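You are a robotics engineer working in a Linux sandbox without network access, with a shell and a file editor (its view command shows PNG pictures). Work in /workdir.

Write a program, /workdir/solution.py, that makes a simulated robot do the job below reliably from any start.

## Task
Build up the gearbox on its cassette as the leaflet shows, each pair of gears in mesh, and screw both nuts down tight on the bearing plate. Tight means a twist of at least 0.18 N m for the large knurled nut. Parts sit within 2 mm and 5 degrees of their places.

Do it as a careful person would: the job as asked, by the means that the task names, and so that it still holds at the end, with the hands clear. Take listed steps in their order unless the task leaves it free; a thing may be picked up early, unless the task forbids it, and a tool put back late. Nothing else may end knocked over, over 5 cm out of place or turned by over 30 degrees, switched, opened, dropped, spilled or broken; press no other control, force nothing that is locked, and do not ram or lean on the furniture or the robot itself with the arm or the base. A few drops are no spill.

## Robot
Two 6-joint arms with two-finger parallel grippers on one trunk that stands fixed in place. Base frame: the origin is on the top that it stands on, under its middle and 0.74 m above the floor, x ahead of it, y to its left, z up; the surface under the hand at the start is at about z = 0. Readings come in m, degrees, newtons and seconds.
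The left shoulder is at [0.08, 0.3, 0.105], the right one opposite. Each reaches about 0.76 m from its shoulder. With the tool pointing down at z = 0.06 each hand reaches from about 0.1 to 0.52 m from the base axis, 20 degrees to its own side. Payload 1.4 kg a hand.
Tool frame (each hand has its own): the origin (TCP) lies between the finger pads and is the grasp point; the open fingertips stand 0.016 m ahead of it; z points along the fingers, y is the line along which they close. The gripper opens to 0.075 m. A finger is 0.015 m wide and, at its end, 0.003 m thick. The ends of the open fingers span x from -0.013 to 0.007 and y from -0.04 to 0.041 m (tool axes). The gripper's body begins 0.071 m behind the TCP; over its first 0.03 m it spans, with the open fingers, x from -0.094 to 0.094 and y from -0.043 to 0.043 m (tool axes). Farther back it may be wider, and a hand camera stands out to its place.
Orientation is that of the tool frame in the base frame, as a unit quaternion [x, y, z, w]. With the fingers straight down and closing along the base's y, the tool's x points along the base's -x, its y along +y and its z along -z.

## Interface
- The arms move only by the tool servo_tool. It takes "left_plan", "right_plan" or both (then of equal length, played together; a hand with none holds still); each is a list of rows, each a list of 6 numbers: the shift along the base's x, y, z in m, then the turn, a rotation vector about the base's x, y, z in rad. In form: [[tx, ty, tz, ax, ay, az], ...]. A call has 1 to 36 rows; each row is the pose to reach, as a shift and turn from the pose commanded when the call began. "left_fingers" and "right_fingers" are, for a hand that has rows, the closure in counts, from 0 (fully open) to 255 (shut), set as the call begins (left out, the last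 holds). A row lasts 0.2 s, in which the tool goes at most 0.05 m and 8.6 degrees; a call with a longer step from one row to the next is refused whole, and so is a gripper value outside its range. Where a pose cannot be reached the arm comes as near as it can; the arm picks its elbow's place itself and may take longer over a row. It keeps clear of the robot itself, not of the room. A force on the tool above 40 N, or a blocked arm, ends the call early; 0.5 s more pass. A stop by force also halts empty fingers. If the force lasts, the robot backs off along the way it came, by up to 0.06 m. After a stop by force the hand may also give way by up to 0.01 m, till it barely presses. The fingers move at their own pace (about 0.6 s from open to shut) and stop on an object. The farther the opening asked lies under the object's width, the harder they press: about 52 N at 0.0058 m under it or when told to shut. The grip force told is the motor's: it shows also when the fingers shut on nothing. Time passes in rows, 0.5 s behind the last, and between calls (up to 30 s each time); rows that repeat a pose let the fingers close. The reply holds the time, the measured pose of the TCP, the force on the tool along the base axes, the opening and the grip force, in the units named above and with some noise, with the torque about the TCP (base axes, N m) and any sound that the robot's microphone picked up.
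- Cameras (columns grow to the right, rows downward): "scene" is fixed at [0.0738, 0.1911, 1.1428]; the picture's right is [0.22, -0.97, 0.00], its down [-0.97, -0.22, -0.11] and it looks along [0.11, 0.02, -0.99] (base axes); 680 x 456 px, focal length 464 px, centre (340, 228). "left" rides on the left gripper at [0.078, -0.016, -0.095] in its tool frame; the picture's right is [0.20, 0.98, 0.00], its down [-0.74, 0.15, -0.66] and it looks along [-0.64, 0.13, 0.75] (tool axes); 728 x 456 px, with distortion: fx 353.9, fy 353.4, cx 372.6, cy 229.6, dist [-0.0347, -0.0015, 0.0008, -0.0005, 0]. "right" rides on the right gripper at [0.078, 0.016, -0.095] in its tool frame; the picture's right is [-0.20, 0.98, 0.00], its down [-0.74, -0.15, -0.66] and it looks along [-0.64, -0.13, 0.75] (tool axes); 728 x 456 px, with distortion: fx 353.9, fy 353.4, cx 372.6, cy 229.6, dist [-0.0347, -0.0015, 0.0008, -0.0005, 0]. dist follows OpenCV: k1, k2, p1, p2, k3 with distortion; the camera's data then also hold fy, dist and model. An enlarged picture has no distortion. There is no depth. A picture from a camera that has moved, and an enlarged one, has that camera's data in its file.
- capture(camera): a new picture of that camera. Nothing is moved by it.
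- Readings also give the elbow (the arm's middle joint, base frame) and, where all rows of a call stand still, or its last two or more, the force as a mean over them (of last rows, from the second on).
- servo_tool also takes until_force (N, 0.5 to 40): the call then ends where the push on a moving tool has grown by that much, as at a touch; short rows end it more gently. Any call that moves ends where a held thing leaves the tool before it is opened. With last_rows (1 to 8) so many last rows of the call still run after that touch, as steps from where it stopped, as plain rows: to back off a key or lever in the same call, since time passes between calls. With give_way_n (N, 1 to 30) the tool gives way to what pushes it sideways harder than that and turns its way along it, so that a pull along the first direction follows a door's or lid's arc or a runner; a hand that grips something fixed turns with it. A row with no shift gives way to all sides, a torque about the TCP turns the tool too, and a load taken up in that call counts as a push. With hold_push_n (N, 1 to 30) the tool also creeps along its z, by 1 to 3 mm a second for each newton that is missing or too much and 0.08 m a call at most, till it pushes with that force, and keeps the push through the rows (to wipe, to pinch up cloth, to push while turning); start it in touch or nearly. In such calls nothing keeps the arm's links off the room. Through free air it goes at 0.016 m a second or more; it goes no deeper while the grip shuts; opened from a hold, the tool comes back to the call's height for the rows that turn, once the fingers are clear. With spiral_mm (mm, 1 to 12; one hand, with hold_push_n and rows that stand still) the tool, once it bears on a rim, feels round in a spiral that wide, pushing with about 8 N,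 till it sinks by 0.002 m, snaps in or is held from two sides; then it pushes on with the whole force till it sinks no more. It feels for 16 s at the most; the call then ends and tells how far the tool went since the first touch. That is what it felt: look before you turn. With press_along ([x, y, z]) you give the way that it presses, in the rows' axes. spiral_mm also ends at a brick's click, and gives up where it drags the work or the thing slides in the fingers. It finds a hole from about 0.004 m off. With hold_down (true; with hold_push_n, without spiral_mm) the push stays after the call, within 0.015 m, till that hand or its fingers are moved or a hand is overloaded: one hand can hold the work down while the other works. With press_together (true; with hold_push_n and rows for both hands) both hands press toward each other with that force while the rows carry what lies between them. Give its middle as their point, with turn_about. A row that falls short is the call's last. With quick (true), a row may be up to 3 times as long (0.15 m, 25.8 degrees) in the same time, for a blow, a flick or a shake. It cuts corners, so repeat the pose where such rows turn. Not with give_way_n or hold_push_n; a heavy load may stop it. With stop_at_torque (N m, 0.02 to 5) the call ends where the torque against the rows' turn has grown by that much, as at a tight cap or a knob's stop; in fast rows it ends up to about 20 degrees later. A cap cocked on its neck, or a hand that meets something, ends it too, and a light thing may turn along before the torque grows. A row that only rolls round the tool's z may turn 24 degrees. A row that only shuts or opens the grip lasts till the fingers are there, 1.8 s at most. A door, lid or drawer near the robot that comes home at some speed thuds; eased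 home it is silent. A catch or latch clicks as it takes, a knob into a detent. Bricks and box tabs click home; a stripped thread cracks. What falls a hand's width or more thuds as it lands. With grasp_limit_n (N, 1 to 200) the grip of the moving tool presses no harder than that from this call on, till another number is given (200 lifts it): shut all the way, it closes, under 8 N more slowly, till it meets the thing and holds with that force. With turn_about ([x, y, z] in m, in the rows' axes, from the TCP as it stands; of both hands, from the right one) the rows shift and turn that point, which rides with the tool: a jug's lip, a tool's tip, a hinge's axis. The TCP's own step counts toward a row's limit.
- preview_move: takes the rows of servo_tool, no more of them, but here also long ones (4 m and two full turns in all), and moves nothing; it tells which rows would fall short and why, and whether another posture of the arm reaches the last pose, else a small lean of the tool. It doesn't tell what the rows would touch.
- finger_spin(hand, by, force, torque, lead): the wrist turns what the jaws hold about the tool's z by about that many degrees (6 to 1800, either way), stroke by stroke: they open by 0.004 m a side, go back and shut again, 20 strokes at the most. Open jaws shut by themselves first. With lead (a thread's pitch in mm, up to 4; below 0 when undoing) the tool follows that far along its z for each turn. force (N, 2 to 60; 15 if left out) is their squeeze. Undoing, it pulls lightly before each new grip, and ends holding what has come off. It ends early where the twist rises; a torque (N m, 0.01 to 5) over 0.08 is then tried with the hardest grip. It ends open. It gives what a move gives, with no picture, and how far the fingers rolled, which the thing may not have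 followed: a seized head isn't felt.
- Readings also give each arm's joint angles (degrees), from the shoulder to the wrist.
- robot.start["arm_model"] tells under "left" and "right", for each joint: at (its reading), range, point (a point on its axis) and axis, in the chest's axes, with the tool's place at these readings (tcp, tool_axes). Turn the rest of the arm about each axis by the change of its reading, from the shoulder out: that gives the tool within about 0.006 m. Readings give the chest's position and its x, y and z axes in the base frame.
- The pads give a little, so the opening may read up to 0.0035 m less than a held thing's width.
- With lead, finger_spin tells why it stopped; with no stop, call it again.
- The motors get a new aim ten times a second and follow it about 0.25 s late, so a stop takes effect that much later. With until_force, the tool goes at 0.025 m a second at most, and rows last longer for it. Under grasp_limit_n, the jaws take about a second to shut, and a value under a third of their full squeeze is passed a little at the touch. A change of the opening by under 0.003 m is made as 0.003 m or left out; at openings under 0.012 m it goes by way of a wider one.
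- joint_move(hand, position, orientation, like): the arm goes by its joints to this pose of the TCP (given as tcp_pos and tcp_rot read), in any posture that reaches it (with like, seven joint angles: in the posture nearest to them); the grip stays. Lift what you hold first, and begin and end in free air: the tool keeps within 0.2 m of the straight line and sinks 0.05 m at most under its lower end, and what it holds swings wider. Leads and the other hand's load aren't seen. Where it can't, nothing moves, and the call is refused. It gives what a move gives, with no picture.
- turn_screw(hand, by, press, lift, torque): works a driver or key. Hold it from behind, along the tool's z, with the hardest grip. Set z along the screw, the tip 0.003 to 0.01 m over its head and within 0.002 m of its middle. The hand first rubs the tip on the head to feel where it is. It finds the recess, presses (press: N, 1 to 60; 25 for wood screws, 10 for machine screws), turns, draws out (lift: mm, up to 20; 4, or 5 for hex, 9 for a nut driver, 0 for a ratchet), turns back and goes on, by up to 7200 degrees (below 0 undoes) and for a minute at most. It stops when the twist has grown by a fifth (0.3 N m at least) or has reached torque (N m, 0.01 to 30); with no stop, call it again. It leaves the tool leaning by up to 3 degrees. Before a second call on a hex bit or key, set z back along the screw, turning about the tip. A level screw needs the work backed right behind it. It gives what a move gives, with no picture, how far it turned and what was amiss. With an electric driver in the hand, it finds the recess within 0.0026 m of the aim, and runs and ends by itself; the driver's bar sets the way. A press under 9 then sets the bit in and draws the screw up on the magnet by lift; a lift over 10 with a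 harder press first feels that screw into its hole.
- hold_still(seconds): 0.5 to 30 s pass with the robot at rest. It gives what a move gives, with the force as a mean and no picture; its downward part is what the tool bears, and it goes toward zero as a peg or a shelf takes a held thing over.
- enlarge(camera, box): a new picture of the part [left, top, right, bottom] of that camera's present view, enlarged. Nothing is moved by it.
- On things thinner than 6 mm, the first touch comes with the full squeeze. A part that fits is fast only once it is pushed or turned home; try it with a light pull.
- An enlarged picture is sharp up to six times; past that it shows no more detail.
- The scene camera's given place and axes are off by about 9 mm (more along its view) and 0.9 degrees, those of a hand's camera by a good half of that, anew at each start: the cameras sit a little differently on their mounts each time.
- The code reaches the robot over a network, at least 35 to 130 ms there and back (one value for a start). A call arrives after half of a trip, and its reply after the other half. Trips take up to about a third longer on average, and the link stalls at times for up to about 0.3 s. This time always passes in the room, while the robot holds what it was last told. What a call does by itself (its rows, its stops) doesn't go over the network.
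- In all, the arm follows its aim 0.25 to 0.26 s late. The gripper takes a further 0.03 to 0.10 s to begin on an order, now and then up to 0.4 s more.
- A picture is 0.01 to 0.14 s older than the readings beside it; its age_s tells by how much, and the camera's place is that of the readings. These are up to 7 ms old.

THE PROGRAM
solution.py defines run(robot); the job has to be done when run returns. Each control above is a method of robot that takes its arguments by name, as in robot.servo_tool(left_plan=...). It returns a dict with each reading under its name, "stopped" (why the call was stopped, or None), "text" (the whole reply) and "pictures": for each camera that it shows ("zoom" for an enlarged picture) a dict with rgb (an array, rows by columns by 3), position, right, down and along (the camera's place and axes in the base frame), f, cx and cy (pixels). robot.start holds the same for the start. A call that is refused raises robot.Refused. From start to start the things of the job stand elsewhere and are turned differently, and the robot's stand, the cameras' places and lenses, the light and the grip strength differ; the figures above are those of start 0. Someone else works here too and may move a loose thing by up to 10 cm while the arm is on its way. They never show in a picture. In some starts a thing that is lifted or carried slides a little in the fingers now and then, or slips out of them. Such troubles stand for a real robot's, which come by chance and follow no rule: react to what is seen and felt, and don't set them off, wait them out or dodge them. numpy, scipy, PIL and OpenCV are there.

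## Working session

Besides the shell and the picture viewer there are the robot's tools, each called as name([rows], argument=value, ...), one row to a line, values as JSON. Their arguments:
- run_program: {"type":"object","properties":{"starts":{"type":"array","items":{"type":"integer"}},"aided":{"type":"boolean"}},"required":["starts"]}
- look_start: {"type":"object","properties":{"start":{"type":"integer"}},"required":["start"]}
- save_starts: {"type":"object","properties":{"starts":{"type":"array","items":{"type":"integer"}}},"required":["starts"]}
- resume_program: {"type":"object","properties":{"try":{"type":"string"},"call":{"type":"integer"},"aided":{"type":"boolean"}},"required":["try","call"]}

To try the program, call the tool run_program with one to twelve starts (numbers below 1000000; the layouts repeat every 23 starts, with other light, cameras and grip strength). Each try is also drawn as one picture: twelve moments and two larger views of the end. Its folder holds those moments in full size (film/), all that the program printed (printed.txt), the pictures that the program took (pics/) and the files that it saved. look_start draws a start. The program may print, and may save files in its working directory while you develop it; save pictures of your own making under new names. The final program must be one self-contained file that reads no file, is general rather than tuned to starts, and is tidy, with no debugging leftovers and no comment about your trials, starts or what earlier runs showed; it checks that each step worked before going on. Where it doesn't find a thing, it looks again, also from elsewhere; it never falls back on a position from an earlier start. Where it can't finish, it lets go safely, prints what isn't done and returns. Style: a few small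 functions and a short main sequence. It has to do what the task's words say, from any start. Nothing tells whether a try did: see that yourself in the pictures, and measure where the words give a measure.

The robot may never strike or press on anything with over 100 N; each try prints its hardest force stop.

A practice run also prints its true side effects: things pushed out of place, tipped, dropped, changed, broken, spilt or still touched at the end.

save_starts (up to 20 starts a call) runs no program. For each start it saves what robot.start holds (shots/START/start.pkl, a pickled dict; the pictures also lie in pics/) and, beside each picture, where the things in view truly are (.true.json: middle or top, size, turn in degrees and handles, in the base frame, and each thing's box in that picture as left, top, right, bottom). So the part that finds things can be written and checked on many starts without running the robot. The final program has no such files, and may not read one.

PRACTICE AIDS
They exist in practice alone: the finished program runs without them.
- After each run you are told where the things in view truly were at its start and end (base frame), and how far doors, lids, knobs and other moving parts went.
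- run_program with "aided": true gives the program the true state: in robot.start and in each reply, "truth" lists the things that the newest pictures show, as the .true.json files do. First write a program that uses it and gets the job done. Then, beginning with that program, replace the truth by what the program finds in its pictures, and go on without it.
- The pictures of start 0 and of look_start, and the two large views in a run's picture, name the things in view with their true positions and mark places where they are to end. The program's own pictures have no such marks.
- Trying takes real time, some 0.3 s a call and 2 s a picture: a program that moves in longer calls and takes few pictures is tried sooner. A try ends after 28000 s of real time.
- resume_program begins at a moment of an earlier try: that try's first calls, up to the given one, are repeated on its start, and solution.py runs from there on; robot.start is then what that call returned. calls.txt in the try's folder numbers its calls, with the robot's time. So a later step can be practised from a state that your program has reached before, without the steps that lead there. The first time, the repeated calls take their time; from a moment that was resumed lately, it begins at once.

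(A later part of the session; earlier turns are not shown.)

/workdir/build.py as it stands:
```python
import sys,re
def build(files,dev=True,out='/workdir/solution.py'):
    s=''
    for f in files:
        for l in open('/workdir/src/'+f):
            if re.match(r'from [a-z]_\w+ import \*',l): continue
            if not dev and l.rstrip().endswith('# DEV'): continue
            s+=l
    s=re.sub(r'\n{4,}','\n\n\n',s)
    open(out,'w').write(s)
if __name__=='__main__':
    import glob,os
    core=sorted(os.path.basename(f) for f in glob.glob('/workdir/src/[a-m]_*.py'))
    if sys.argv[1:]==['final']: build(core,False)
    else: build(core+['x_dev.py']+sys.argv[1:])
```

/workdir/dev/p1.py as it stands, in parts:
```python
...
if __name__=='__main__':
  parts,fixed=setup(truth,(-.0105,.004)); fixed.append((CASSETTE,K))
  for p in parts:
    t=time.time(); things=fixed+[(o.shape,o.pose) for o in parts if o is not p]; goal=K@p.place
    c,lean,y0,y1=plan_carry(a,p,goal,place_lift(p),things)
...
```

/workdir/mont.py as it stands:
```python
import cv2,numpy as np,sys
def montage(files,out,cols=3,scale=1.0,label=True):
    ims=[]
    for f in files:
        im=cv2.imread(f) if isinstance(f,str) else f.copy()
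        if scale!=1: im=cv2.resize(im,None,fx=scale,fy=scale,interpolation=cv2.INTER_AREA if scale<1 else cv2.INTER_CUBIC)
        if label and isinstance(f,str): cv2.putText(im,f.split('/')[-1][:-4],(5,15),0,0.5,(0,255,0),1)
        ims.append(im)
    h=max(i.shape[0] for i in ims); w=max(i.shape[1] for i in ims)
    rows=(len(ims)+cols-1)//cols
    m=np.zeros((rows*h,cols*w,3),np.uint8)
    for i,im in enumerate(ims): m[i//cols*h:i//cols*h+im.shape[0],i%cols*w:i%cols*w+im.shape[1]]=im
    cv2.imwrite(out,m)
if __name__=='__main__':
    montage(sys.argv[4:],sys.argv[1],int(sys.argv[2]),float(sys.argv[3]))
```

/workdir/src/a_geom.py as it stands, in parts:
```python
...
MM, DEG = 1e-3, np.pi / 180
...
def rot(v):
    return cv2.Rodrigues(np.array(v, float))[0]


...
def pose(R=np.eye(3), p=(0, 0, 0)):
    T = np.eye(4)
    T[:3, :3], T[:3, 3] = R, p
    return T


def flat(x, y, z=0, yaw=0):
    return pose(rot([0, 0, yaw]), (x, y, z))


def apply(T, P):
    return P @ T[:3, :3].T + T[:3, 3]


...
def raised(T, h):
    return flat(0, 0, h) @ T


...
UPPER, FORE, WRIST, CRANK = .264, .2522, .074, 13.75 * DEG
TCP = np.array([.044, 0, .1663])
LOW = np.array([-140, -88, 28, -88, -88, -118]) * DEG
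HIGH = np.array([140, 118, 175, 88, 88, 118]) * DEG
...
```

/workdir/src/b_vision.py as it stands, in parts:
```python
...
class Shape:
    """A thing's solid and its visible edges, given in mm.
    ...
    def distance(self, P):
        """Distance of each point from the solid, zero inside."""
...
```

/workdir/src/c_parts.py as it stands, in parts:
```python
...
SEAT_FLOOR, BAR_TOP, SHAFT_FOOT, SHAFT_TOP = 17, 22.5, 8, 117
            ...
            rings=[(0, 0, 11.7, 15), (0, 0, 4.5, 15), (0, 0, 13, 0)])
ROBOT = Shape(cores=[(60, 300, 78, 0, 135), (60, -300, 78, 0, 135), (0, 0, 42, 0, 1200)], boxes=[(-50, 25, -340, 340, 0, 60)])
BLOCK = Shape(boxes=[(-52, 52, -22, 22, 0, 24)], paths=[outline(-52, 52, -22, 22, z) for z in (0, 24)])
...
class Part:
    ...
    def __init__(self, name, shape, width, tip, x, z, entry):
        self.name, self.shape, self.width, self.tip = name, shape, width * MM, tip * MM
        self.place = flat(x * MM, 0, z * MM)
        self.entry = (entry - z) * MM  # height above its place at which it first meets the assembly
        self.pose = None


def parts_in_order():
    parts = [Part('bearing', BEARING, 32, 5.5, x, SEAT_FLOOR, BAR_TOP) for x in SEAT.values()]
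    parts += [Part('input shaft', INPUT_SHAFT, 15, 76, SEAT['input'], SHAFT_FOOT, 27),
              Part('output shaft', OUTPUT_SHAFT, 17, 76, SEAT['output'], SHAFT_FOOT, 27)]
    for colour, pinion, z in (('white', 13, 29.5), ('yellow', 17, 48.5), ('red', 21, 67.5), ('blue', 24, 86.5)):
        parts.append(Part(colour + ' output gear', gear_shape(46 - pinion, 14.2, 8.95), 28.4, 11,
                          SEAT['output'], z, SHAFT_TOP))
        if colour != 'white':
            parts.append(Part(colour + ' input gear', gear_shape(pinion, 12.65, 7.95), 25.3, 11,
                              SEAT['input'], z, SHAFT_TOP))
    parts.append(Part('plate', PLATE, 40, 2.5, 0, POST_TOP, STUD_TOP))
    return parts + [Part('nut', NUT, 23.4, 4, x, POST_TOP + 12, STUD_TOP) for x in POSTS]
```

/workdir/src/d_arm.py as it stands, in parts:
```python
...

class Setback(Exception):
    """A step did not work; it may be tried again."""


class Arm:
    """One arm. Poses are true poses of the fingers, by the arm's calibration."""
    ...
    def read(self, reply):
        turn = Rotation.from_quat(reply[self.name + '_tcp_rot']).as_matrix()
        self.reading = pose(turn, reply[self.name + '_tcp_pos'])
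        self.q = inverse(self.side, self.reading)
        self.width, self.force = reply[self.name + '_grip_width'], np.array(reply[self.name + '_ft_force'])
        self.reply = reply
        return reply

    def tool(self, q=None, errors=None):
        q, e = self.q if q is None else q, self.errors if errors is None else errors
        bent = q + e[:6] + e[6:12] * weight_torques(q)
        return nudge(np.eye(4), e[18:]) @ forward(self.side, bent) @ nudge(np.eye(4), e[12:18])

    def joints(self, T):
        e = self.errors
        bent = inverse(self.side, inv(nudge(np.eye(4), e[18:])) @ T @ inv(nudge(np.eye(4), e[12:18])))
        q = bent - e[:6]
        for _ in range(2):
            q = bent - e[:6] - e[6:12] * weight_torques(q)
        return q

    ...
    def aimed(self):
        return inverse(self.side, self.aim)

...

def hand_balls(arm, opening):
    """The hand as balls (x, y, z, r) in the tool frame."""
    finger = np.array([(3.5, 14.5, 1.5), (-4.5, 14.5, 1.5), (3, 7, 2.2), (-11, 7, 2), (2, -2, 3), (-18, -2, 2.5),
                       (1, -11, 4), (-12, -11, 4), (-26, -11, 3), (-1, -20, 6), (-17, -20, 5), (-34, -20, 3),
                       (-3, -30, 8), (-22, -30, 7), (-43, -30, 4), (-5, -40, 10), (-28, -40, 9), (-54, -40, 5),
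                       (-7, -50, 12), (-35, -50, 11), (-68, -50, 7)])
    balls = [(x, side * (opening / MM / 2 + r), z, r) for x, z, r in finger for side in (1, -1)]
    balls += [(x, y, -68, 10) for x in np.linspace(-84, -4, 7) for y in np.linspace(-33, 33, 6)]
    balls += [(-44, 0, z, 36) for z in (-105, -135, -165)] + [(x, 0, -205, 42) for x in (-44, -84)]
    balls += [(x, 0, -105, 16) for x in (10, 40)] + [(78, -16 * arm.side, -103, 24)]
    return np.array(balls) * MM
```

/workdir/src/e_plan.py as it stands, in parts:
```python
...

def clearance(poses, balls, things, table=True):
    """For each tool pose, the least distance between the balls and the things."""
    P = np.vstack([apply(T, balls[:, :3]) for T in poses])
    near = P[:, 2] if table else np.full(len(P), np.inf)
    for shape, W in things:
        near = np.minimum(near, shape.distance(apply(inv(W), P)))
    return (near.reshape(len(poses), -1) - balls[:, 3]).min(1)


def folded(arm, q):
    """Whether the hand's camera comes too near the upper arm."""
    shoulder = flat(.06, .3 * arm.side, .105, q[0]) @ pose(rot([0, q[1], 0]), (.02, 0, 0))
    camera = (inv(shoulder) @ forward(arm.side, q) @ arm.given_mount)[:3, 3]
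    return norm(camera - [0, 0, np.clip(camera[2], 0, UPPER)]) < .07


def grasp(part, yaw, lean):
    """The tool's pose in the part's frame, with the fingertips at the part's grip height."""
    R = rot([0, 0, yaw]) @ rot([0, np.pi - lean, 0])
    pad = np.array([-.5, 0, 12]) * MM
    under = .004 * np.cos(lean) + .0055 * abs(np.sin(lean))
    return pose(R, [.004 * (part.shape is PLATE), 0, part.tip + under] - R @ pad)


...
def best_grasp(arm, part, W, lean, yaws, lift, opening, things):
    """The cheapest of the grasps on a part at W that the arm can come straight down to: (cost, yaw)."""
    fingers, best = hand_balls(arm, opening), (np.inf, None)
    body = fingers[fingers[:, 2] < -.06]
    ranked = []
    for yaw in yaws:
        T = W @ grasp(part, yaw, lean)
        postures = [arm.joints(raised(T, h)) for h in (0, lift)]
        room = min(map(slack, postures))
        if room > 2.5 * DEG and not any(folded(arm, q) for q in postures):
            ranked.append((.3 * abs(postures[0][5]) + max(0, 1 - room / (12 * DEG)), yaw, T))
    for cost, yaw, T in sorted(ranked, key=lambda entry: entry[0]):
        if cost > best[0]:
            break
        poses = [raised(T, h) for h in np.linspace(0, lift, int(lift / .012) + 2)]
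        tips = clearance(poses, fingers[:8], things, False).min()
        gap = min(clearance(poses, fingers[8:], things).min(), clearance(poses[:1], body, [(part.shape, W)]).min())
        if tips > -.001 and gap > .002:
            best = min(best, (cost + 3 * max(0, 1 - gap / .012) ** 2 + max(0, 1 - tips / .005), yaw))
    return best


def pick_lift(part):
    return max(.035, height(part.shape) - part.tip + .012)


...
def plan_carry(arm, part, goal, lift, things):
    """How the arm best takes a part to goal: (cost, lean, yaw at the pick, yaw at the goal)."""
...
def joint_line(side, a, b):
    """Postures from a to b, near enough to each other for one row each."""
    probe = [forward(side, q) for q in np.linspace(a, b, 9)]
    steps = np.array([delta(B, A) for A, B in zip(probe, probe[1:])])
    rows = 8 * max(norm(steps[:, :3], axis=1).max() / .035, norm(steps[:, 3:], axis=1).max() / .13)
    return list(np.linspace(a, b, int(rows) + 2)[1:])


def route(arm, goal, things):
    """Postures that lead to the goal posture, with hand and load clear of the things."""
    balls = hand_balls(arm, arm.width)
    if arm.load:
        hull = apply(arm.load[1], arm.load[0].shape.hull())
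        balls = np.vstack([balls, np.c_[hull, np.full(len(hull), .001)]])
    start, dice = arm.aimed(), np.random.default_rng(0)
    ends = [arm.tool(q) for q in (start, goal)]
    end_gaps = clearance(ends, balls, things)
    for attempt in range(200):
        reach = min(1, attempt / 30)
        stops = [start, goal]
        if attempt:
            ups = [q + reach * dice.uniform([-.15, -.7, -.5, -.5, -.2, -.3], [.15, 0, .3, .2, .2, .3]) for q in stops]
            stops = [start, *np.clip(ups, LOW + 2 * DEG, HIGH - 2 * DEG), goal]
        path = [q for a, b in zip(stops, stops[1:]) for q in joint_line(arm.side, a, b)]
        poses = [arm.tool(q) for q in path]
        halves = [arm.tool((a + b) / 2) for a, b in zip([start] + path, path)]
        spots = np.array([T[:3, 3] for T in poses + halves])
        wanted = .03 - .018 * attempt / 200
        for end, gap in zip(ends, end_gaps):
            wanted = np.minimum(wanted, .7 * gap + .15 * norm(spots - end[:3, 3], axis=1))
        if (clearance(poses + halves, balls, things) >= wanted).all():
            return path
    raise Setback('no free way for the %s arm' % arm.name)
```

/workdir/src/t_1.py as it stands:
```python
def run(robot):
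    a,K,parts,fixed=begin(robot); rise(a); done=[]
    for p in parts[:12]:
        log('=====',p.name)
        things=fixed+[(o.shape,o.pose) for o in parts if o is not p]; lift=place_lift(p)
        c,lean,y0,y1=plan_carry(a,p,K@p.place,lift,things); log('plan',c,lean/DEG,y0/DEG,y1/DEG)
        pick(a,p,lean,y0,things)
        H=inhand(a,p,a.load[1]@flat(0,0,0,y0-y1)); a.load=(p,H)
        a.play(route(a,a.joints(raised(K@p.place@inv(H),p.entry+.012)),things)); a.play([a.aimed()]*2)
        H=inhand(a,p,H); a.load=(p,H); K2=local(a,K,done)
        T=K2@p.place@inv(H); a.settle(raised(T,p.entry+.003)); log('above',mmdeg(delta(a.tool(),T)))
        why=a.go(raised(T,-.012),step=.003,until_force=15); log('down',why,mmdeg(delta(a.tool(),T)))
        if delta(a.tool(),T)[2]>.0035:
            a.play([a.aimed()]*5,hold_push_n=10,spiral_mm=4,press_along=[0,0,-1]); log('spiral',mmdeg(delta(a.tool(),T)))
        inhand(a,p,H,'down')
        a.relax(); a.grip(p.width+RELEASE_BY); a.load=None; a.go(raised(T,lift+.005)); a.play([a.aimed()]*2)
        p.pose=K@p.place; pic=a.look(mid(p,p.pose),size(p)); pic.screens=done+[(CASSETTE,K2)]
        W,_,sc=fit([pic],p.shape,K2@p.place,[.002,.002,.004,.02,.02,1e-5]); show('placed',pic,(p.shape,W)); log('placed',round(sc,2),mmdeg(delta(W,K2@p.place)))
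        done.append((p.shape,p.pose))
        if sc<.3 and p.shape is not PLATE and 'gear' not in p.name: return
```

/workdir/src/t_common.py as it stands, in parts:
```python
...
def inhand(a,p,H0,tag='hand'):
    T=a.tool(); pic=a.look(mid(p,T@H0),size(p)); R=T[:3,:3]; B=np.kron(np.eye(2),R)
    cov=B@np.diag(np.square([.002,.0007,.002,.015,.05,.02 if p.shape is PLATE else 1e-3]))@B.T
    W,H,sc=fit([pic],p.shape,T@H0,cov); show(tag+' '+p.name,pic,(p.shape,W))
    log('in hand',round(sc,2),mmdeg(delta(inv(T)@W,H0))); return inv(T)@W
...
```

run_program(starts=[7], aided=true)

```text
start 7: the program ran to its end; ended at 38 s after 23 calls; force stops 0; side effects: none; picture: runs/016_start7/film.png
truly, at the start (base frame, m): ball bearing middle [0.213, 0.077, 0.005], turned -178.0 degrees; ball bearing middle [0.187, 0.273, 0.005], turned -10.0 degrees; input shaft middle [0.269, 0.276, 0.054], turned -60.0 degrees; output shaft middle [0.419, 0.247, 0.059], turned -123.0 degrees; white banded output gear middle [0.193, 0.166, 0.01], turned 27.0 degrees; yellow banded output gear middle [0.335, -0.134, 0.01], turned -174.0 degrees; yellow banded input gear middle [0.406, 0.164, 0.01], turned 168.0 degrees; red banded output gear middle [0.421, -0.025, 0.01], turned -127.0 degrees; red banded input gear middle [0.456, 0.461, 0.01], turned 146.0 degrees; blue banded output gear middle [0.321, -0.266, 0.01], turned 167.0 degrees; blue banded input gear middle [0.254, 0.491, 0.01], turned 2.0 degrees; bearing plate middle [0.214, -0.015, 0.006], turned 171.0 degrees; large knurled nut middle [0.436, 0.091, 0.008], turned -129.0 degrees; large knurled nut middle [0.469, -0.136, 0.008], turned 156.0 degrees; shaft block middle [0.434, 0.27, 0.012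], turned -123.0 degrees; gearbox leaflet middle [0.631, 0.108, 0.133], turned -90.0 degrees
truly, at the end (base frame, m): ball bearing middle [0.379, 0.079, 0.005], turned -69.0 degrees; output shaft middle [0.419, 0.247, 0.059], turned -123.0 degrees; white banded output gear middle [0.193, 0.166, 0.01], turned 27.0 degrees; yellow banded output gear middle [0.335, -0.134, 0.01], turned -174.0 degrees; yellow banded input gear middle [0.406, 0.164, 0.01], turned 168.0 degrees; red banded output gear middle [0.421, -0.025, 0.01], turned -127.0 degrees; red banded input gear middle [0.456, 0.461, 0.01], turned 146.0 degrees; blue banded output gear middle [0.321, -0.266, 0.01], turned 167.0 degrees; blue banded input gear middle [0.254, 0.491, 0.01], turned 2.0 degrees; bearing plate middle [0.214, -0.015, 0.006], turned 171.0 degrees; large knurled nut middle [0.436, 0.091, 0.008], turned -129.0 degrees; large knurled nut middle [0.469, -0.136, 0.008], turned 156.0 degrees; shaft block middle [0.434, 0.27, 0.012], turned -123.0 degrees; gearbox leaflet middle [0.631, 0.108, 0.133], turned -90.0 degrees; blue relay middle [0.294, 0.558, 0.022], turned -90.0 degrees; black relay middle [0.234, 0.558, 0.022], turned -90.0 degrees
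```

```bash
cd /workdir/runs/016_start7; grep -v '^  t' log.txt | cut -c1-200; python3 ../../mont.py ../../view/a.png 6 .42 $(ls v*.jpg | tail -n +13| head -60)
```

```text
===== bearing
plan 1.048853470223984 0.0 119.99999999999999 48.0
found bearing 0.74 [ 0.4  -0.48 -0.03  0.   -0.   -0.  ]
at grasp [-0.27  0.88 -0.63  0.2   0.12 -0.29]
in hand 0.63 [-0.5   0.12 -0.82  0.21  0.2  -0.  ]
in hand 0.06 [ 0.46  0.09  0.08  0.04 -0.    0.  ]
cassette 0.71 [-0.2  -0.23 -0.1   0.13 -0.06 -0.09]
above [-1.02  0.35  6.79  0.15  0.12  0.03]
down None [ 1.26 -1.39 -3.2  -0.31 -0.45  0.04]
in hand 0.16 [ 2.01 -0.66 -0.52 -0.18 -0.41  0.  ]
placed 0.13 [-0.06  0.65 -1.28  0.08  0.15 -0.  ]Traceback (most recent call last):
  File "/workdir/runs/016_start7/../../mont.py", line 15, in <module>
    montage(sys.argv[4:],sys.argv[1],int(sys.argv[2]),float(sys.argv[3]))
    ~~~~~~~^^^^^^^^^^^^^^^^^^^^^^^^^^^^^^^^^^^^^^^^^^^^^^^^^^^^^^^^^^^^^^
  File "/workdir/runs/016_start7/../../mont.py", line 9, in montage
    h=max(i.shape[0] for i in ims); w=max(i.shape[1] for i in ims)
ValueError: max() iterable argument is empty
```

```bash
cd /workdir/runs/016_start7; cat log.txt | cut -c1-260; python3 ../../mont.py ../../view/a.png 3 .7 $(ls v*.jpg)
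```

```text
  t2.0 l [384.27 300.79 203.09] err [-1.68  0.32 -6.02 -0.25  1.42 -0.1 ] F [3.3 0.1 1.3] w74.9 g 0.0  
  t3.8 l [210.87 304.77 216.28] err [ 1.27 -1.    1.4  -0.19  0.15 -0.17] F [1.4 1.7 2.7] w74.9 g 0.0  
===== bearing
plan 1.048853470223984 0.0 119.99999999999999 48.0
  t8.2 l [204.59  79.33  59.69] err [ 2.58 -2.18  3.5  -1.25 -0.44  0.76] F [-0.3  1.9  0. ] w49.9 g 0.0 {'left_fingers': 84} 
  t9.2 l [204.49  79.24  59.67] err [ 2.48 -2.28  3.5  -1.35 -0.38  0.76] F [0.1 0.5 0.2] w49.9 g 0.0  
found bearing 0.74 [ 0.4  -0.48 -0.03  0.   -0.   -0.  ]
  t10.1 l [203.54  78.94  58.97] err [ 1.07 -2.1   2.83 -1.29 -0.29  0.6 ] F [ 0.4 -0.2  1.3] w49.9 g 0.2  
  t14.8 l [202.36  81.82  20.84] err [-0.3   0.9  -0.69  0.2   0.1  -0.29] F [ 0.   1.1 -0.4] w49.9 g 0.0  
at grasp [-0.27  0.88 -0.63  0.2   0.12 -0.29]
  t16.6 l [202.27  81.72  20.83] err [-0.4   0.8  -0.69  0.2   0.1  -0.29] F [-0.7  0.9 -0.6] w30.7 g 53.9 {'left_fingers': 255} 
  t17.7 l [201.78  82.36  51.16] err [-1.03  1.5  -5.57  0.99  0.53 -0.31] F [-0.6  0.2 -1.2] w30.7 g 54.3  
in hand 0.63 [-0.5   0.12 -0.82  0.21  0.2  -0.  ]
  t20.8 l [307.14 133.8   61.87] err [ 6.74 -2.79  7.9  -1.73 -2.11  0.09] F [ 0.3 -0.7  1.3] w0.0 g 38.8  heard: thud | stopped in row 12 (left hand): the held thing left the tool; the commanded pose is now the measured one
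  t21.6 l [307.32 133.99  62.07] err [ 0.2   0.2   0.2  -0.    0.    0.11] F [-0.3  0.1  0.1] w0.0 g 38.7 relax 
  t22.5 l [307.32 133.99  62.07] err [ 0.2   0.2   0.2  -0.    0.    0.11] F [-0.2 -0.5 -0.1] w0.0 g 39.3  
in hand 0.06 [ 0.46  0.09  0.08  0.04 -0.    0.  ]
cassette 0.71 [-0.2  -0.23 -0.1   0.13 -0.06 -0.09]
  t27.1 l [299.83 136.15  43.86] err [-1.07  0.35 -1.76  0.15  0.13  0.03] F [-0.8  1.1 -0.1] w0.0 g 38.1  
above [-1.02  0.35  6.79  0.15  0.12  0.03]
  t29.0 l [302.11 134.42  33.88] err [ 1.46 -1.42  8.99 -0.33 -0.47  0.04] F [ 0.6 -0.2  6.1] w0.0 g 38.7 {'until_force': 15} 
down None [ 1.26 -1.39 -3.2  -0.31 -0.45  0.04]
in hand 0.16 [ 2.01 -0.66 -0.52 -0.18 -0.41  0.  ]
  t29.9 l [301.81 134.22  34.57] err [-0.3 -0.2  0.7  0.   0.   0. ] F [-0.1 -0.1 -0.3] w0.0 g 38.7 relax 
  t36.2 l [301.98 135.4   35.1 ] err [-0.1   1.    1.2   0.11 -0.04  0.  ] F [0.3 0.3 0.6] w23.0 g 0.0 {'left_fingers': 125} 
  t37.4 l [301.51 136.73  36.86] err [  0.35   0.9  -22.95   0.35   0.32   0.03] F [ -3.7   3.  -14.4] w23.0 g 0.1  
  t38.4 l [301.24 136.42  36.99] err [  0.05   0.6  -22.85   0.43   0.54  -0.08] F [ -1.3   1.  -14.4] w23.0 g 0.0  
placed 0.13 [-0.06  0.65 -1.28  0.08  0.15 -0.  ]
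```

View /workdir/view/a.png

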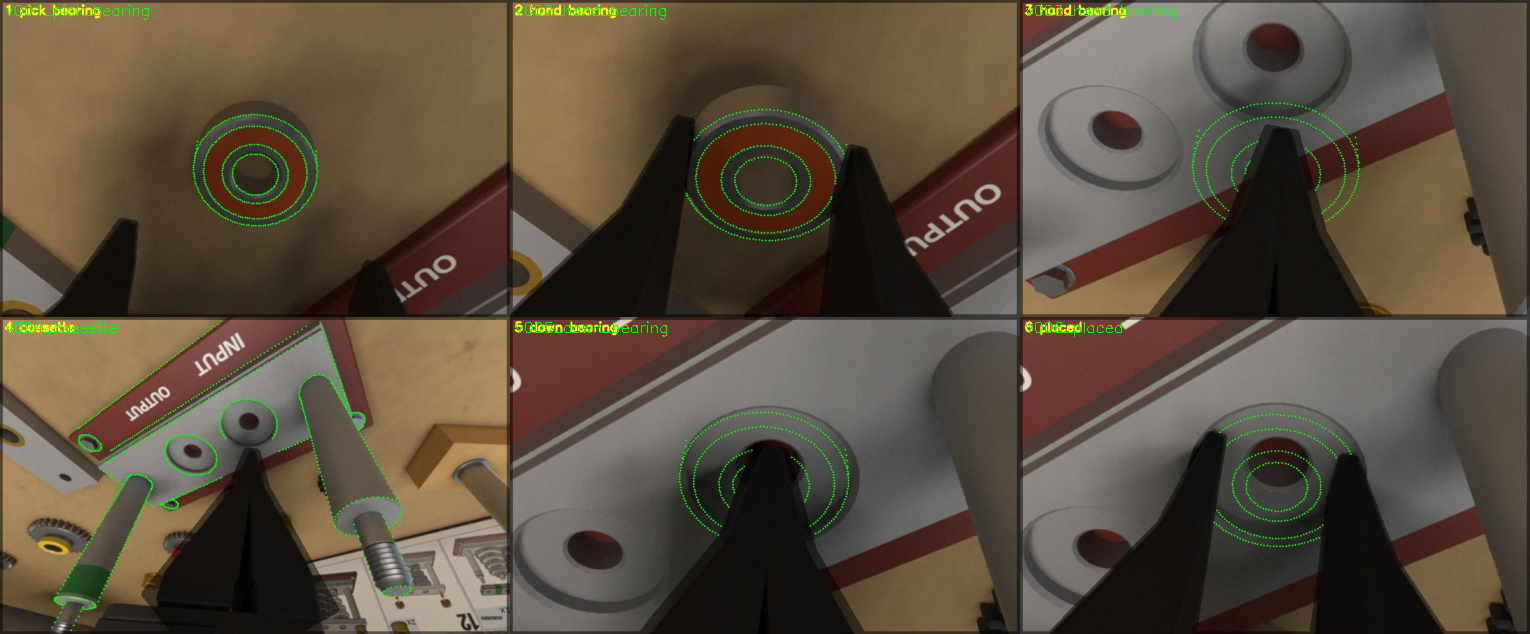

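```bash
cd /workdir/src; python3 - <<'E'
s=open('c_parts.py').read()
s=s.replace("32, 5.5,","32, 2.5,")
s=s.replace("        self.pose = None","        self.short = max(0, BAR_TOP + .5 - z - tip) * MM  # the fingertips stop it this far above its place\n        self.pose = None")
open('c_parts.py','w').write(s)
s=open('t_1.py').read()
s=s.replace("plan_carry(a,p,K@p.place,lift,things)","plan_carry(a,p,raised(K@p.place,p.short),lift,things)").replace("[2]>.0035","[2]>.0035+p.short")
s=s.replace("        H=inhand(a,p,H); a.load","        if a.width<p.width-.005: return\n        H=inhand(a,p,H); a.load")
open('t_1.py','w').write(s)
E
cd ..; python3 build.py t_common.py t_1.py
```

```text
(no output)
```

run_program(starts=[7], aided=true)

```text
start 7: the program ran to its end; ended at 146 s after 92 calls; force stops 0; side effects: none; picture: runs/017_start7/film.png
truly, at the start (base frame, m): ball bearing middle [0.213, 0.077, 0.005], turned -178.0 degrees; ball bearing middle [0.187, 0.273, 0.005], turned -10.0 degrees; input shaft middle [0.269, 0.276, 0.054], turned -60.0 degrees; output shaft middle [0.419, 0.247, 0.059], turned -123.0 degrees; white banded output gear middle [0.193, 0.166, 0.01], turned 27.0 degrees; yellow banded output gear middle [0.335, -0.134, 0.01], turned -174.0 degrees; yellow banded input gear middle [0.406, 0.164, 0.01], turned 168.0 degrees; red banded output gear middle [0.421, -0.025, 0.01], turned -127.0 degrees; red banded input gear middle [0.456, 0.461, 0.01], turned 146.0 degrees; blue banded output gear middle [0.321, -0.266, 0.01], turned 167.0 degrees; blue banded input gear middle [0.254, 0.491, 0.01], turned 2.0 degrees; bearing plate middle [0.214, -0.015, 0.006], turned 171.0 degrees; large knurled nut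 middle [0.436, 0.091, 0.008], turned -129.0 degrees; large knurled nut middle [0.469, -0.136, 0.008], turned 156.0 degrees; shaft block middle [0.434, 0.27, 0.012], turned -123.0 degrees; gearbox leaflet middle [0.631, 0.108, 0.133], turned -90.0 degrees
truly, at the end (base frame, m): ball bearing middle [0.312, 0.131, 0.023], turned -163.0 degrees; input shaft middle [0.312, 0.131, 0.063], turned -89.0 degrees; output shaft middle [0.312, 0.085, 0.063], turned -154.0 degrees; white banded output gear middle [0.182, 0.184, 0.01], turned 25.0 degrees; yellow banded output gear middle [0.335, -0.134, 0.01], turned -174.0 degrees; yellow banded input gear middle [0.406, 0.164, 0.01], turned 168.0 degrees; red banded output gear middle [0.421, -0.025, 0.01], turned -127.0 degrees; red banded input gear middle [0.456, 0.461, 0.01], turned 146.0 degrees; blue banded output gear middle [0.321, -0.266, 0.01], turned 167.0 degrees; blue banded input gear middle [0.254, 0.491, 0.01], turned 2.0 degrees; bearing plate middle [0.214, -0.015, 0.006], turned 171.0 degrees; large knurled nut middle [0.436, 0.091, 0.008], turned -129.0 degrees; large knurled nut middle [0.469, -0.136, 0.008], turned 156.0 degrees; shaft block middle [0.433, 0.27, 0.012], turned -124.0 degrees; gearbox leaflet middle [0.631, 0.108, 0.133], turned -90.0 degrees
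```

```bash
cd /workdir/runs/017_start7; grep -v '^  t' log.txt | cut -c1-200; grep heard log.txt | cut -c1-250
```

```text
===== bearing
plan 0.9488153427994473 0.0 119.99999999999999 48.0
found bearing 0.74 [ 0.56 -0.44  0.01  0.   -0.01  0.  ]
at grasp [-0.58  0.92 -0.76  0.14  0.27 -0.19]
in hand 0.64 [-0.12  0.1  -0.71  0.13  0.34 -0.  ]
in hand 0.62 [-0.05 -0.05  0.02  0.25 -0.06 -0.  ]
cassette 0.74 [-0.67 -0.32 -0.31  0.2  -0.02 -0.18]
above [ 0.07  0.18  6.93  0.    0.14 -0.03]
down None [ 1.26 -1.07  5.03 -0.23 -0.51 -0.03]
in hand 0.64 [ 0.02  0.04  0.04 -0.18  0.12  0.  ]
placed 0.66 [-0.1   1.17  1.69  0.12  0.14  0.  ]
===== bearing
plan 1.8970102381326954 -10.0 64.0 104.0
found bearing 0.75 [-0.28 -0.09  0.97  0.02 -0.    0.  ]
at grasp [-1.12 -0.26 -0.52 -0.18  0.01 -0.1 ]
in hand 0.68 [-0.32  0.8  -0.96 -0.06  0.49 -0.  ]
in hand 0.71 [ 0.03 -0.   -0.12 -0.   -0.13 -0.  ]
cassette 0.81 [-1.4  -0.69  0.22 -0.09  0.25 -0.21]
above [ 0.25  0.02  8.23  0.17 -0.05 -0.01]
down None [ 1.93 -1.43  4.57 -0.43 -0.81 -0.05]
in hand 0.69 [ 0.    0.01 -0.01 -0.04 -0.02 -0.  ]
placed 0.67 [ 0.32  0.71  1.93  0.03  0.37 -0.  ]
===== input shaft
plan 0.17887408417495754 10.0 56.0 56.0
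found input shaft 0.75 [-0.77  0.4  -0.12 -0.    0.01 -0.  ]
at grasp [-1.14  0.33 -0.66  0.08  0.37 -0.02]
in hand 0.69 [-0.3  -0.12  0.03  0.18  0.12 -0.  ]
in hand 0.68 [ 0.02 -0.06  0.04  0.09  0.   -0.  ]
cassette 0.79 [ 0.22  0.6  -0.32  0.09  0.08  0.11]
above [-0.54  0.24 17.94  0.32  0.49  0.05]
down None [-1.2   0.64 -0.26 -0.34 -0.52  0.14]
in hand 0.63 [ 0.03  0.08 -0.12 -0.07 -0.08  0.  ]
placed 0.69 [-0.36  0.57  0.12  0.12  0.17  0.  ]
===== output shaft
plan 0.17102525332709465 10.0 112.0 48.0
found output shaft 0.66 [-0.94  2.33 -0.21 -0.03 -0.   -0.  ]
at grasp [-0.08  0.55 -0.77  0.02  0.19 -0.05]
in hand 0.66 [-0.51 -0.16  1.24  0.32  0.33 -0.  ]
in hand 0.53 [ 0.26 -0.07  0.18  0.04  0.29 -0.  ]
cassette 0.83 [-0.59 -0.3   0.02  0.04  0.01 -0.16]
above [-0.33  0.29 17.47  0.39  0.51 -0.06]
down None [-0.64  0.22 -0.81  0.08  0.   -0.09]
in hand 0.55 [ 0.37  0.27 -0.37 -0.19 -0.02  0.  ]
placed 0.59 [-1.    0.69  0.47  0.12  0.25  0.  ]
===== white output gear
plan 2.326238736865567 -20.0 280.0 280.0
found white output gear 0.83 [-0.23 -0.56 -0.4   0.    0.06 -0.  ]
at grasp [ 7.31 -8.91  2.53 -2.47 -2.2  -0.16]
in hand 0.08 [ 1.93  0.2   0.29  0.04 -0.76 -0.  ]
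```

```bash
cd /workdir/runs/017_start7; tail -14 log.txt | cut -c1-260; python3 ../../mont.py ../../view/a.png 4 .62 $(ls v*.jpg | sed -n '5,6p;12,26p')
```

```text
placed 0.59 [-1.    0.69  0.47  0.12  0.25  0.  ]
===== white output gear
plan 2.326238736865567 -20.0 280.0 280.0
  t128.1 l [186.57 163.54  64.2 ] err [ 2.14 -3.76  1.39 -1.27 -0.64  0.97] F [0.6 0.9 0.4] w46.1 g 0.1 {'left_fingers': 97} 
  t129.1 l [186.28 163.93  64.21] err [ 1.84 -3.36  1.39 -1.22 -0.54  0.97] F [1.2 0.1 1. ] w46.1 g 0.1  
found white output gear 0.83 [-0.23 -0.56 -0.4   0.    0.06 -0.  ]
  t129.9 l [186.03 163.8   63.45] err [ 1.79 -2.9   0.98 -1.01 -0.38  0.92] F [0.4 1.7 0.8] w46.1 g 0.0  
  t134.7 l [191.77 157.62  30.22] err [ 7.8  -9.41  3.03 -2.52 -2.26 -0.12] F [ 0.1 -0.3  1.5] w46.1 g 0.1  the left forearm leant on something, up to 14 N
at grasp [ 7.31 -8.91  2.53 -2.47 -2.2  -0.16]
  t136.5 l [191.77 157.33  29.9 ] err [ 7.8  -9.71  2.73 -2.62 -2.21 -0.1 ] F [-1.3  0.4  2.3] w0.0 g 39.3 {'left_fingers': 255} the left forearm leant on something, up to 4 N
  t137.6 l [183.36 166.91  58.7 ] err [-1.31  0.5  -4.12  0.72  0.65 -0.19] F [ 0.1  0.7 -1.5] w0.0 g 39.0  the left forearm leant on something, up to 7 N
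in hand 0.08 [ 1.93  0.2   0.29  0.04 -0.76 -0.  ]
  t145.3 l [285.02  82.02 163.57] err [-0.06 -4.08  5.11 -1.56 -0.42  0.18] F [ 1.1 -1.3  1.3] w0.0 g 38.9  
  t146.3 l [285.21  82.32 163.48] err [ 0.14 -3.78  5.01 -1.58 -0.42  0.29] F [ 0.2 -0.6  1.2] w0.0 g 39.0  
```

View /workdir/view/a.png

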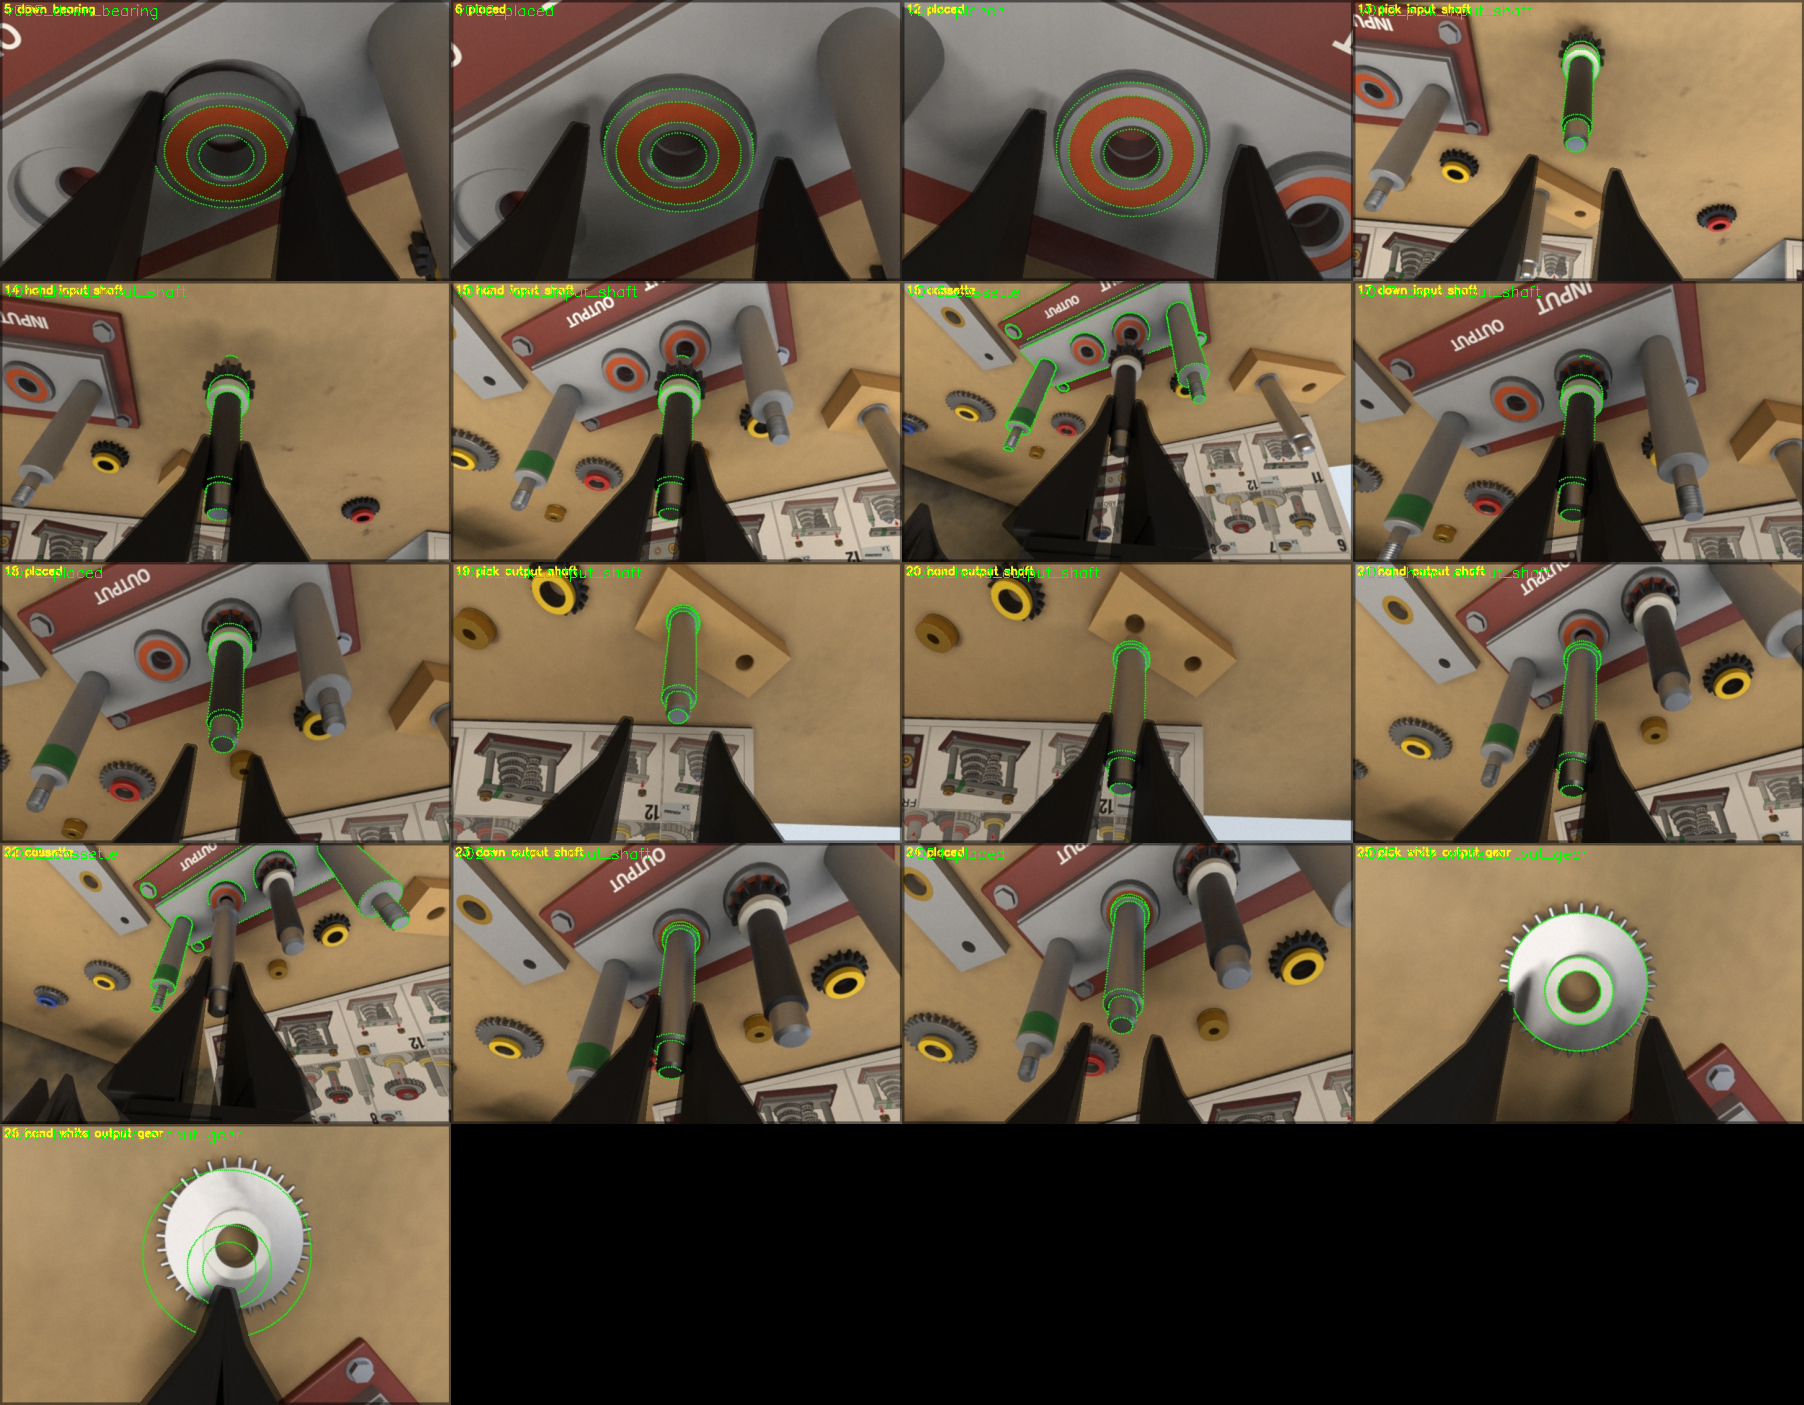

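```bash
cd /workdir; ls runs/017_start7/film runs/007_start38/pics/*.png runs/010_start38/pics/*.png | tr '\n' ' '; python3 mont.py view/a.png 4 .6 $(ls runs/007_start38/pics/*zoom.png | head -16)
```

```text
runs/007_start38/pics/000_left.png runs/007_start38/pics/000_right.png runs/007_start38/pics/000_scene.png runs/007_start38/pics/001_zoom.png runs/007_start38/pics/002_zoom.png runs/007_start38/pics/003_zoom.png runs/007_start38/pics/004_zoom.png runs/007_start38/pics/005_zoom.png runs/007_start38/pics/007_zoom.png runs/010_start38/pics/000_left.png runs/010_start38/pics/000_right.png runs/010_start38/pics/000_scene.png runs/010_start38/pics/004_zoom.png runs/010_start38/pics/006_zoom.png runs/010_start38/pics/009_zoom.png runs/010_start38/pics/011_zoom.png  runs/017_start7/film: 00_0s.png 01_15s.png 02_27s.png 03_39s.png 04_55s.png 05_66s.png 06_84s.png 07_95s.png 08_106s.png 09_120s.png 10_136s.png 11_146s.png 
```

View /workdir/view/a.png

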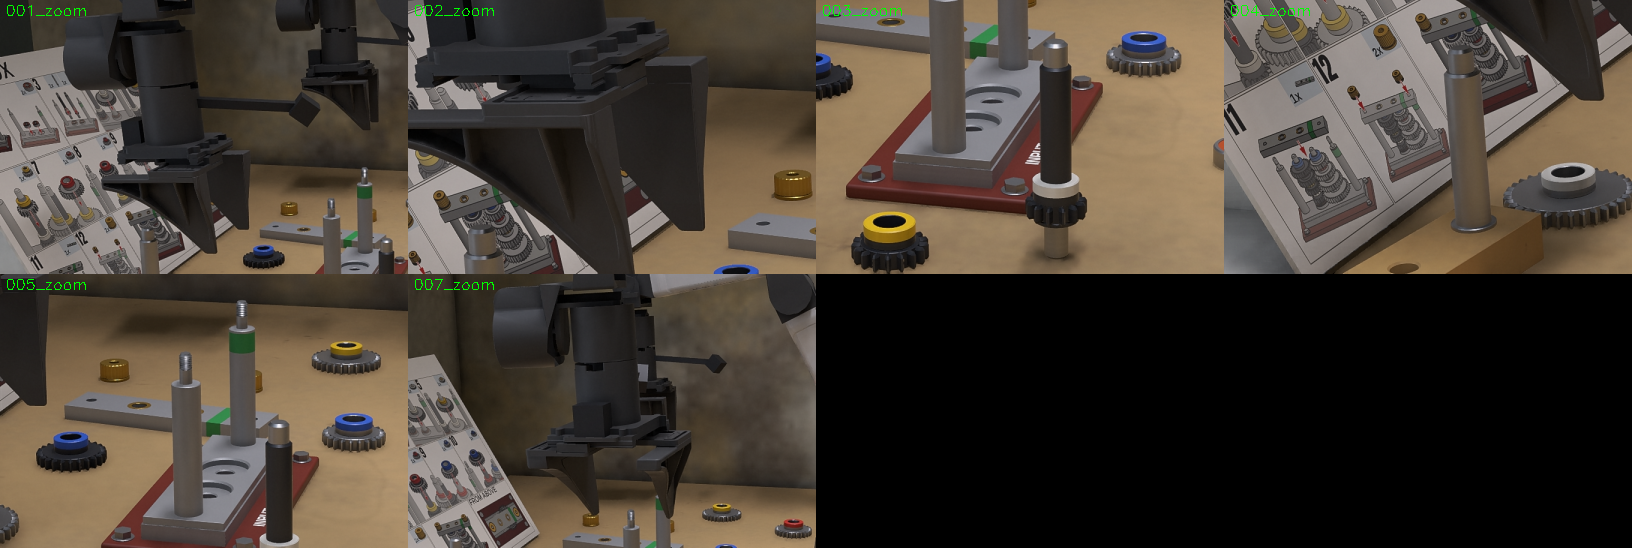

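```bash
cd /workdir/src; python3 - <<'E'
s=open('d_arm.py').read()
i=s.index("def hand_balls")
s=s[:i].rstrip()+'''

    def balls(self, q, opening):
        """Fingertips, fingers, hand and arm as balls (x, y, z, r), in that order."""
        T = self.tool(q)
        wrist = T @ pose(rot([0, 0, -q[5]]) @ rot([-q[4], 0, 0]), -TCP)
        fingers = [(x, side * (opening / MM / 2 + r), z, r) for x, z, r in FINGER_BALLS for side in (1, -1)]
        hand = np.array(fingers + HAND_BALLS + [(78, -16 * self.side, -103, 24)]) * MM
        motor = np.array([(-40, 0, 0, 40), (-72, 0, 0, 42), (0, 0, -74, 45)]) * MM
        elbow = apply(flat(.06, .3 * self.side, .105, q[0]), UPPER * np.array([np.sin(q[1]), 0, np.cos(q[1])]))
        links = np.linspace(apply(wrist, motor[2, :3]), elbow, 5)[1:]
        return np.c_[np.vstack([apply(T, hand[:, :3]), apply(wrist, motor[:, :3]), links]),
                     np.r_[hand[:, 3], motor[:, 3], [.05] * 4]]
'''
s=s.replace("class Setback",'''FINGER_BALLS = [(3.5, 14.5, 1.5), (-4.5, 14.5, 1.5), (3, 7, 2.2), (-11, 7, 2), (2, -2, 3), (-18, -2, 2.5), (1, -11, 4),
                (-12, -11, 4), (-26, -11, 3), (-1, -20, 6), (-17, -20, 5), (-34, -20, 3), (-3, -30, 8), (-22, -30, 7),
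                (-43, -30, 4), (-5, -40, 10), (-28, -40, 9), (-54, -40, 5), (-6, -55, 13), (-30, -55, 13),
                (-55, -57, 12), (-80, -59, 11)]
HAND_BALLS = ([(x, y, -68, 10) for x in np.linspace(-84, -4, 7) for y in np.linspace(-33, 33, 6)]
              + [(-44, 0, z, 36) for z in (-105, -135, -165)] + [(x, 0, -105, 16) for x in (10, 40)])
TIPS, HAND = 8, 2 * len(FINGER_BALLS)  # where the fingertips and the fingers end in Arm.balls


class Setback''')
open('d_arm.py','w').write(s)
s=open('e_plan.py').read()
i=s.index("def clearance"); j=s.index("def folded")
s=s[:i]+'''def gaps(balls, things):
    """Each ball's distance from the nearest of the things."""
    P = balls[..., :3].reshape(-1, 3)
    near = np.min([shape.distance(apply(inv(W), P)) for shape, W in things], axis=0)
    return near.reshape(balls.shape[:-1]) - balls[..., 3]


'''+s[j:]
i=s.index("    fingers, best = hand_balls"); j=s.index("def pick_lift")
s=s[:i]+'''    ranked, best = [], (np.inf, None)
    for yaw in yaws:
        T = W @ grasp(part, yaw, lean)
        postures = [arm.joints(raised(T, h)) for h in (0, lift)]
        room = min(map(slack, postures))
        if room > 2.5 * DEG and not any(folded(arm, q) for q in postures):
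            ranked.append((.3 * abs(postures[0][5]) + max(0, 1 - room / (12 * DEG)), yaw, postures))
    for cost, yaw, postures in sorted(ranked, key=lambda entry: entry[0]):
        if cost > best[0]:
            break
        sweep = np.linspace(*(arm.balls(q, opening) for q in postures), int(lift / .012) + 2)
        free = gaps(sweep, things)
        tips, gap = free[:, :TIPS].min(), min(free[:, TIPS:].min(), gaps(sweep[0, HAND:], [(part.shape, W)]).min())
        if tips > -.001 and gap > .002:
            best = min(best, (cost + 3 * max(0, 1 - gap / .012) ** 2 + max(0, 1 - tips / .005), yaw))
    return best


'''+s[j:]
i=s.index("def route")
s=s[:i]+'''def route(arm, goal, things):
    """Postures that lead to the goal posture, with arm, hand and load clear of the things."""
    hull = apply(arm.load[1], arm.load[0].shape.hull()) if arm.load else np.zeros((0, 3))

    def survey(postures):
        balls = np.array([np.vstack([arm.balls(q, arm.width), np.c_[apply(arm.tool(q), hull), hull[:, 0] * 0 + MM]])
                          for q in postures])
        return balls[:, 0, :3], gaps(balls, things).min(1)

    start, dice = arm.aimed(), np.random.default_rng(0)
    ends = list(zip(*survey([start, goal])))
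    for attempt in range(150):
        stops = [start, goal]
        if attempt:
            ups = stops + min(1, attempt / 20) * dice.uniform([-.15, -.7, -.5, -.5, -.2, -.3], [.15, 0, .3, .2, .2, .3], (2, 6))
            stops = [start, *np.clip(ups, LOW + 2 * DEG, HIGH - 2 * DEG), goal]
        path = np.array([q for a, b in zip(stops, stops[1:]) for q in joint_line(arm.side, a, b)])
        spots, free = survey([*path, *(path + [start, *path[:-1]]) / 2])
        wanted = .03 - .018 * attempt / 150
        for end, gap in ends:
            wanted = np.minimum(wanted, .7 * gap + .15 * norm(spots - end, axis=1))
        if (free >= wanted).all() and not any(folded(arm, q) for q in path[1:]):
            return list(path)
    raise Setback('no free way for the %s arm' % arm.name)
'''
open('e_plan.py','w').write(s)
s=open('c_parts.py').read()
s=s.replace("ROBOT = Shape(cores=[(60, 300, 78, 0, 135), (60, -300, 78, 0, 135), (0, 0, 42, 0, 1200)], boxes=[(-50, 25, -340, 340, 0, 60)])",
"STAND = Shape(cores=[(60, 300, 78, 0, 135), (60, -300, 78, 0, 135), (0, 0, 42, 0, 1200)],\n              boxes=[(-50, 25, -340, 340, 0, 60), (-2000, 2000, -2000, 2000, -500, 0)])  # the robot's stand and the table")
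open('c_parts.py','w').write(s)
s=open('t_common.py').read().replace('ROBOT','STAND'); open('t_common.py','w').write(s)
E
cd ../dev; sed -i 's/fixed.append((CASSETTE,K))/fixed+=[(CASSETTE,K),(STAND,np.eye(4))]/; s/goal=K@p.place/goal=raised(K@p.place,p.short)/' p1.py; python3 p1.py
```

```text
bearing 1.47 0.0 [-58.  12. 115.  50.   2.   7.] [-35.  17. 104.  57.   2.   6.] 48 0.53
bearing 2.87 -10.0 [ 13. -15. 145.  56.   8. -42.] [-31.  27.  93.  65.   9. -46.] 104 0.38
input shaft 0.18 10.0 [ -6. -15. 124.  59.   1.  -3.] [-34.   5. 103.  59.   2.  -1.] 56 0.07
output shaft 0.17 10.0 [-8. 18. 88. 61.  2.  2.] [-40.  11.  96.  60.   2.   0.] 48 0.07
white output gear 2.38 20.0 [-50. -26. 146.  42.  -9. -36.] [-39.   4. 115.  40.  11.  24.] 24 0.41
yellow output gear 1.01 20.0 [-58.  46.  61.  50.   4.   3.] [-39.   4. 111.  46.  14.  32.] 16 0.12
yellow input gear 0.78 10.0 [-22.  23.  98.  48.   6.  25.] [-36.   6. 108.  58.  10.  53.] 0 0.27
red output gear 0.4 10.0 [-43.  50.  53.  65.   6.  19.] [-40.  11.  97.  59.   2.   0.] 48 0.12
red input gear 0.5 10.0 [23. 35. 79. 54.  1. -4.] [-34.   5. 104.  58.   3.   6.] 48 0.14
blue output gear 2.63 40.0 [-66.  54.  51.  31.   2.  -2.] [-40. -16. 127.  27.   3.  -0.] 48 0.08
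blue input gear 0.24 10.0 [ 46.   3. 122.  42.   2.   3.] [-34.   5. 100.  62.   2.  -1.] 56 0.09
plate 3.43 -20.0 [-53.  39.  81.  72.  16. -43.] [ -20.   -4.  114.   61.   21. -112.] 180 0.02
nut 0.61 10.0 [-30.  36.  80.  53.   7.  26.] [-26.   1. 100.  68.   2.  -2.] 64 0.14
nut 2.74 40.0 [-46.  47.  67.  23.   6.   3.] [-46.  -9. 115.  31.   5.   2.] 40 0.09
```

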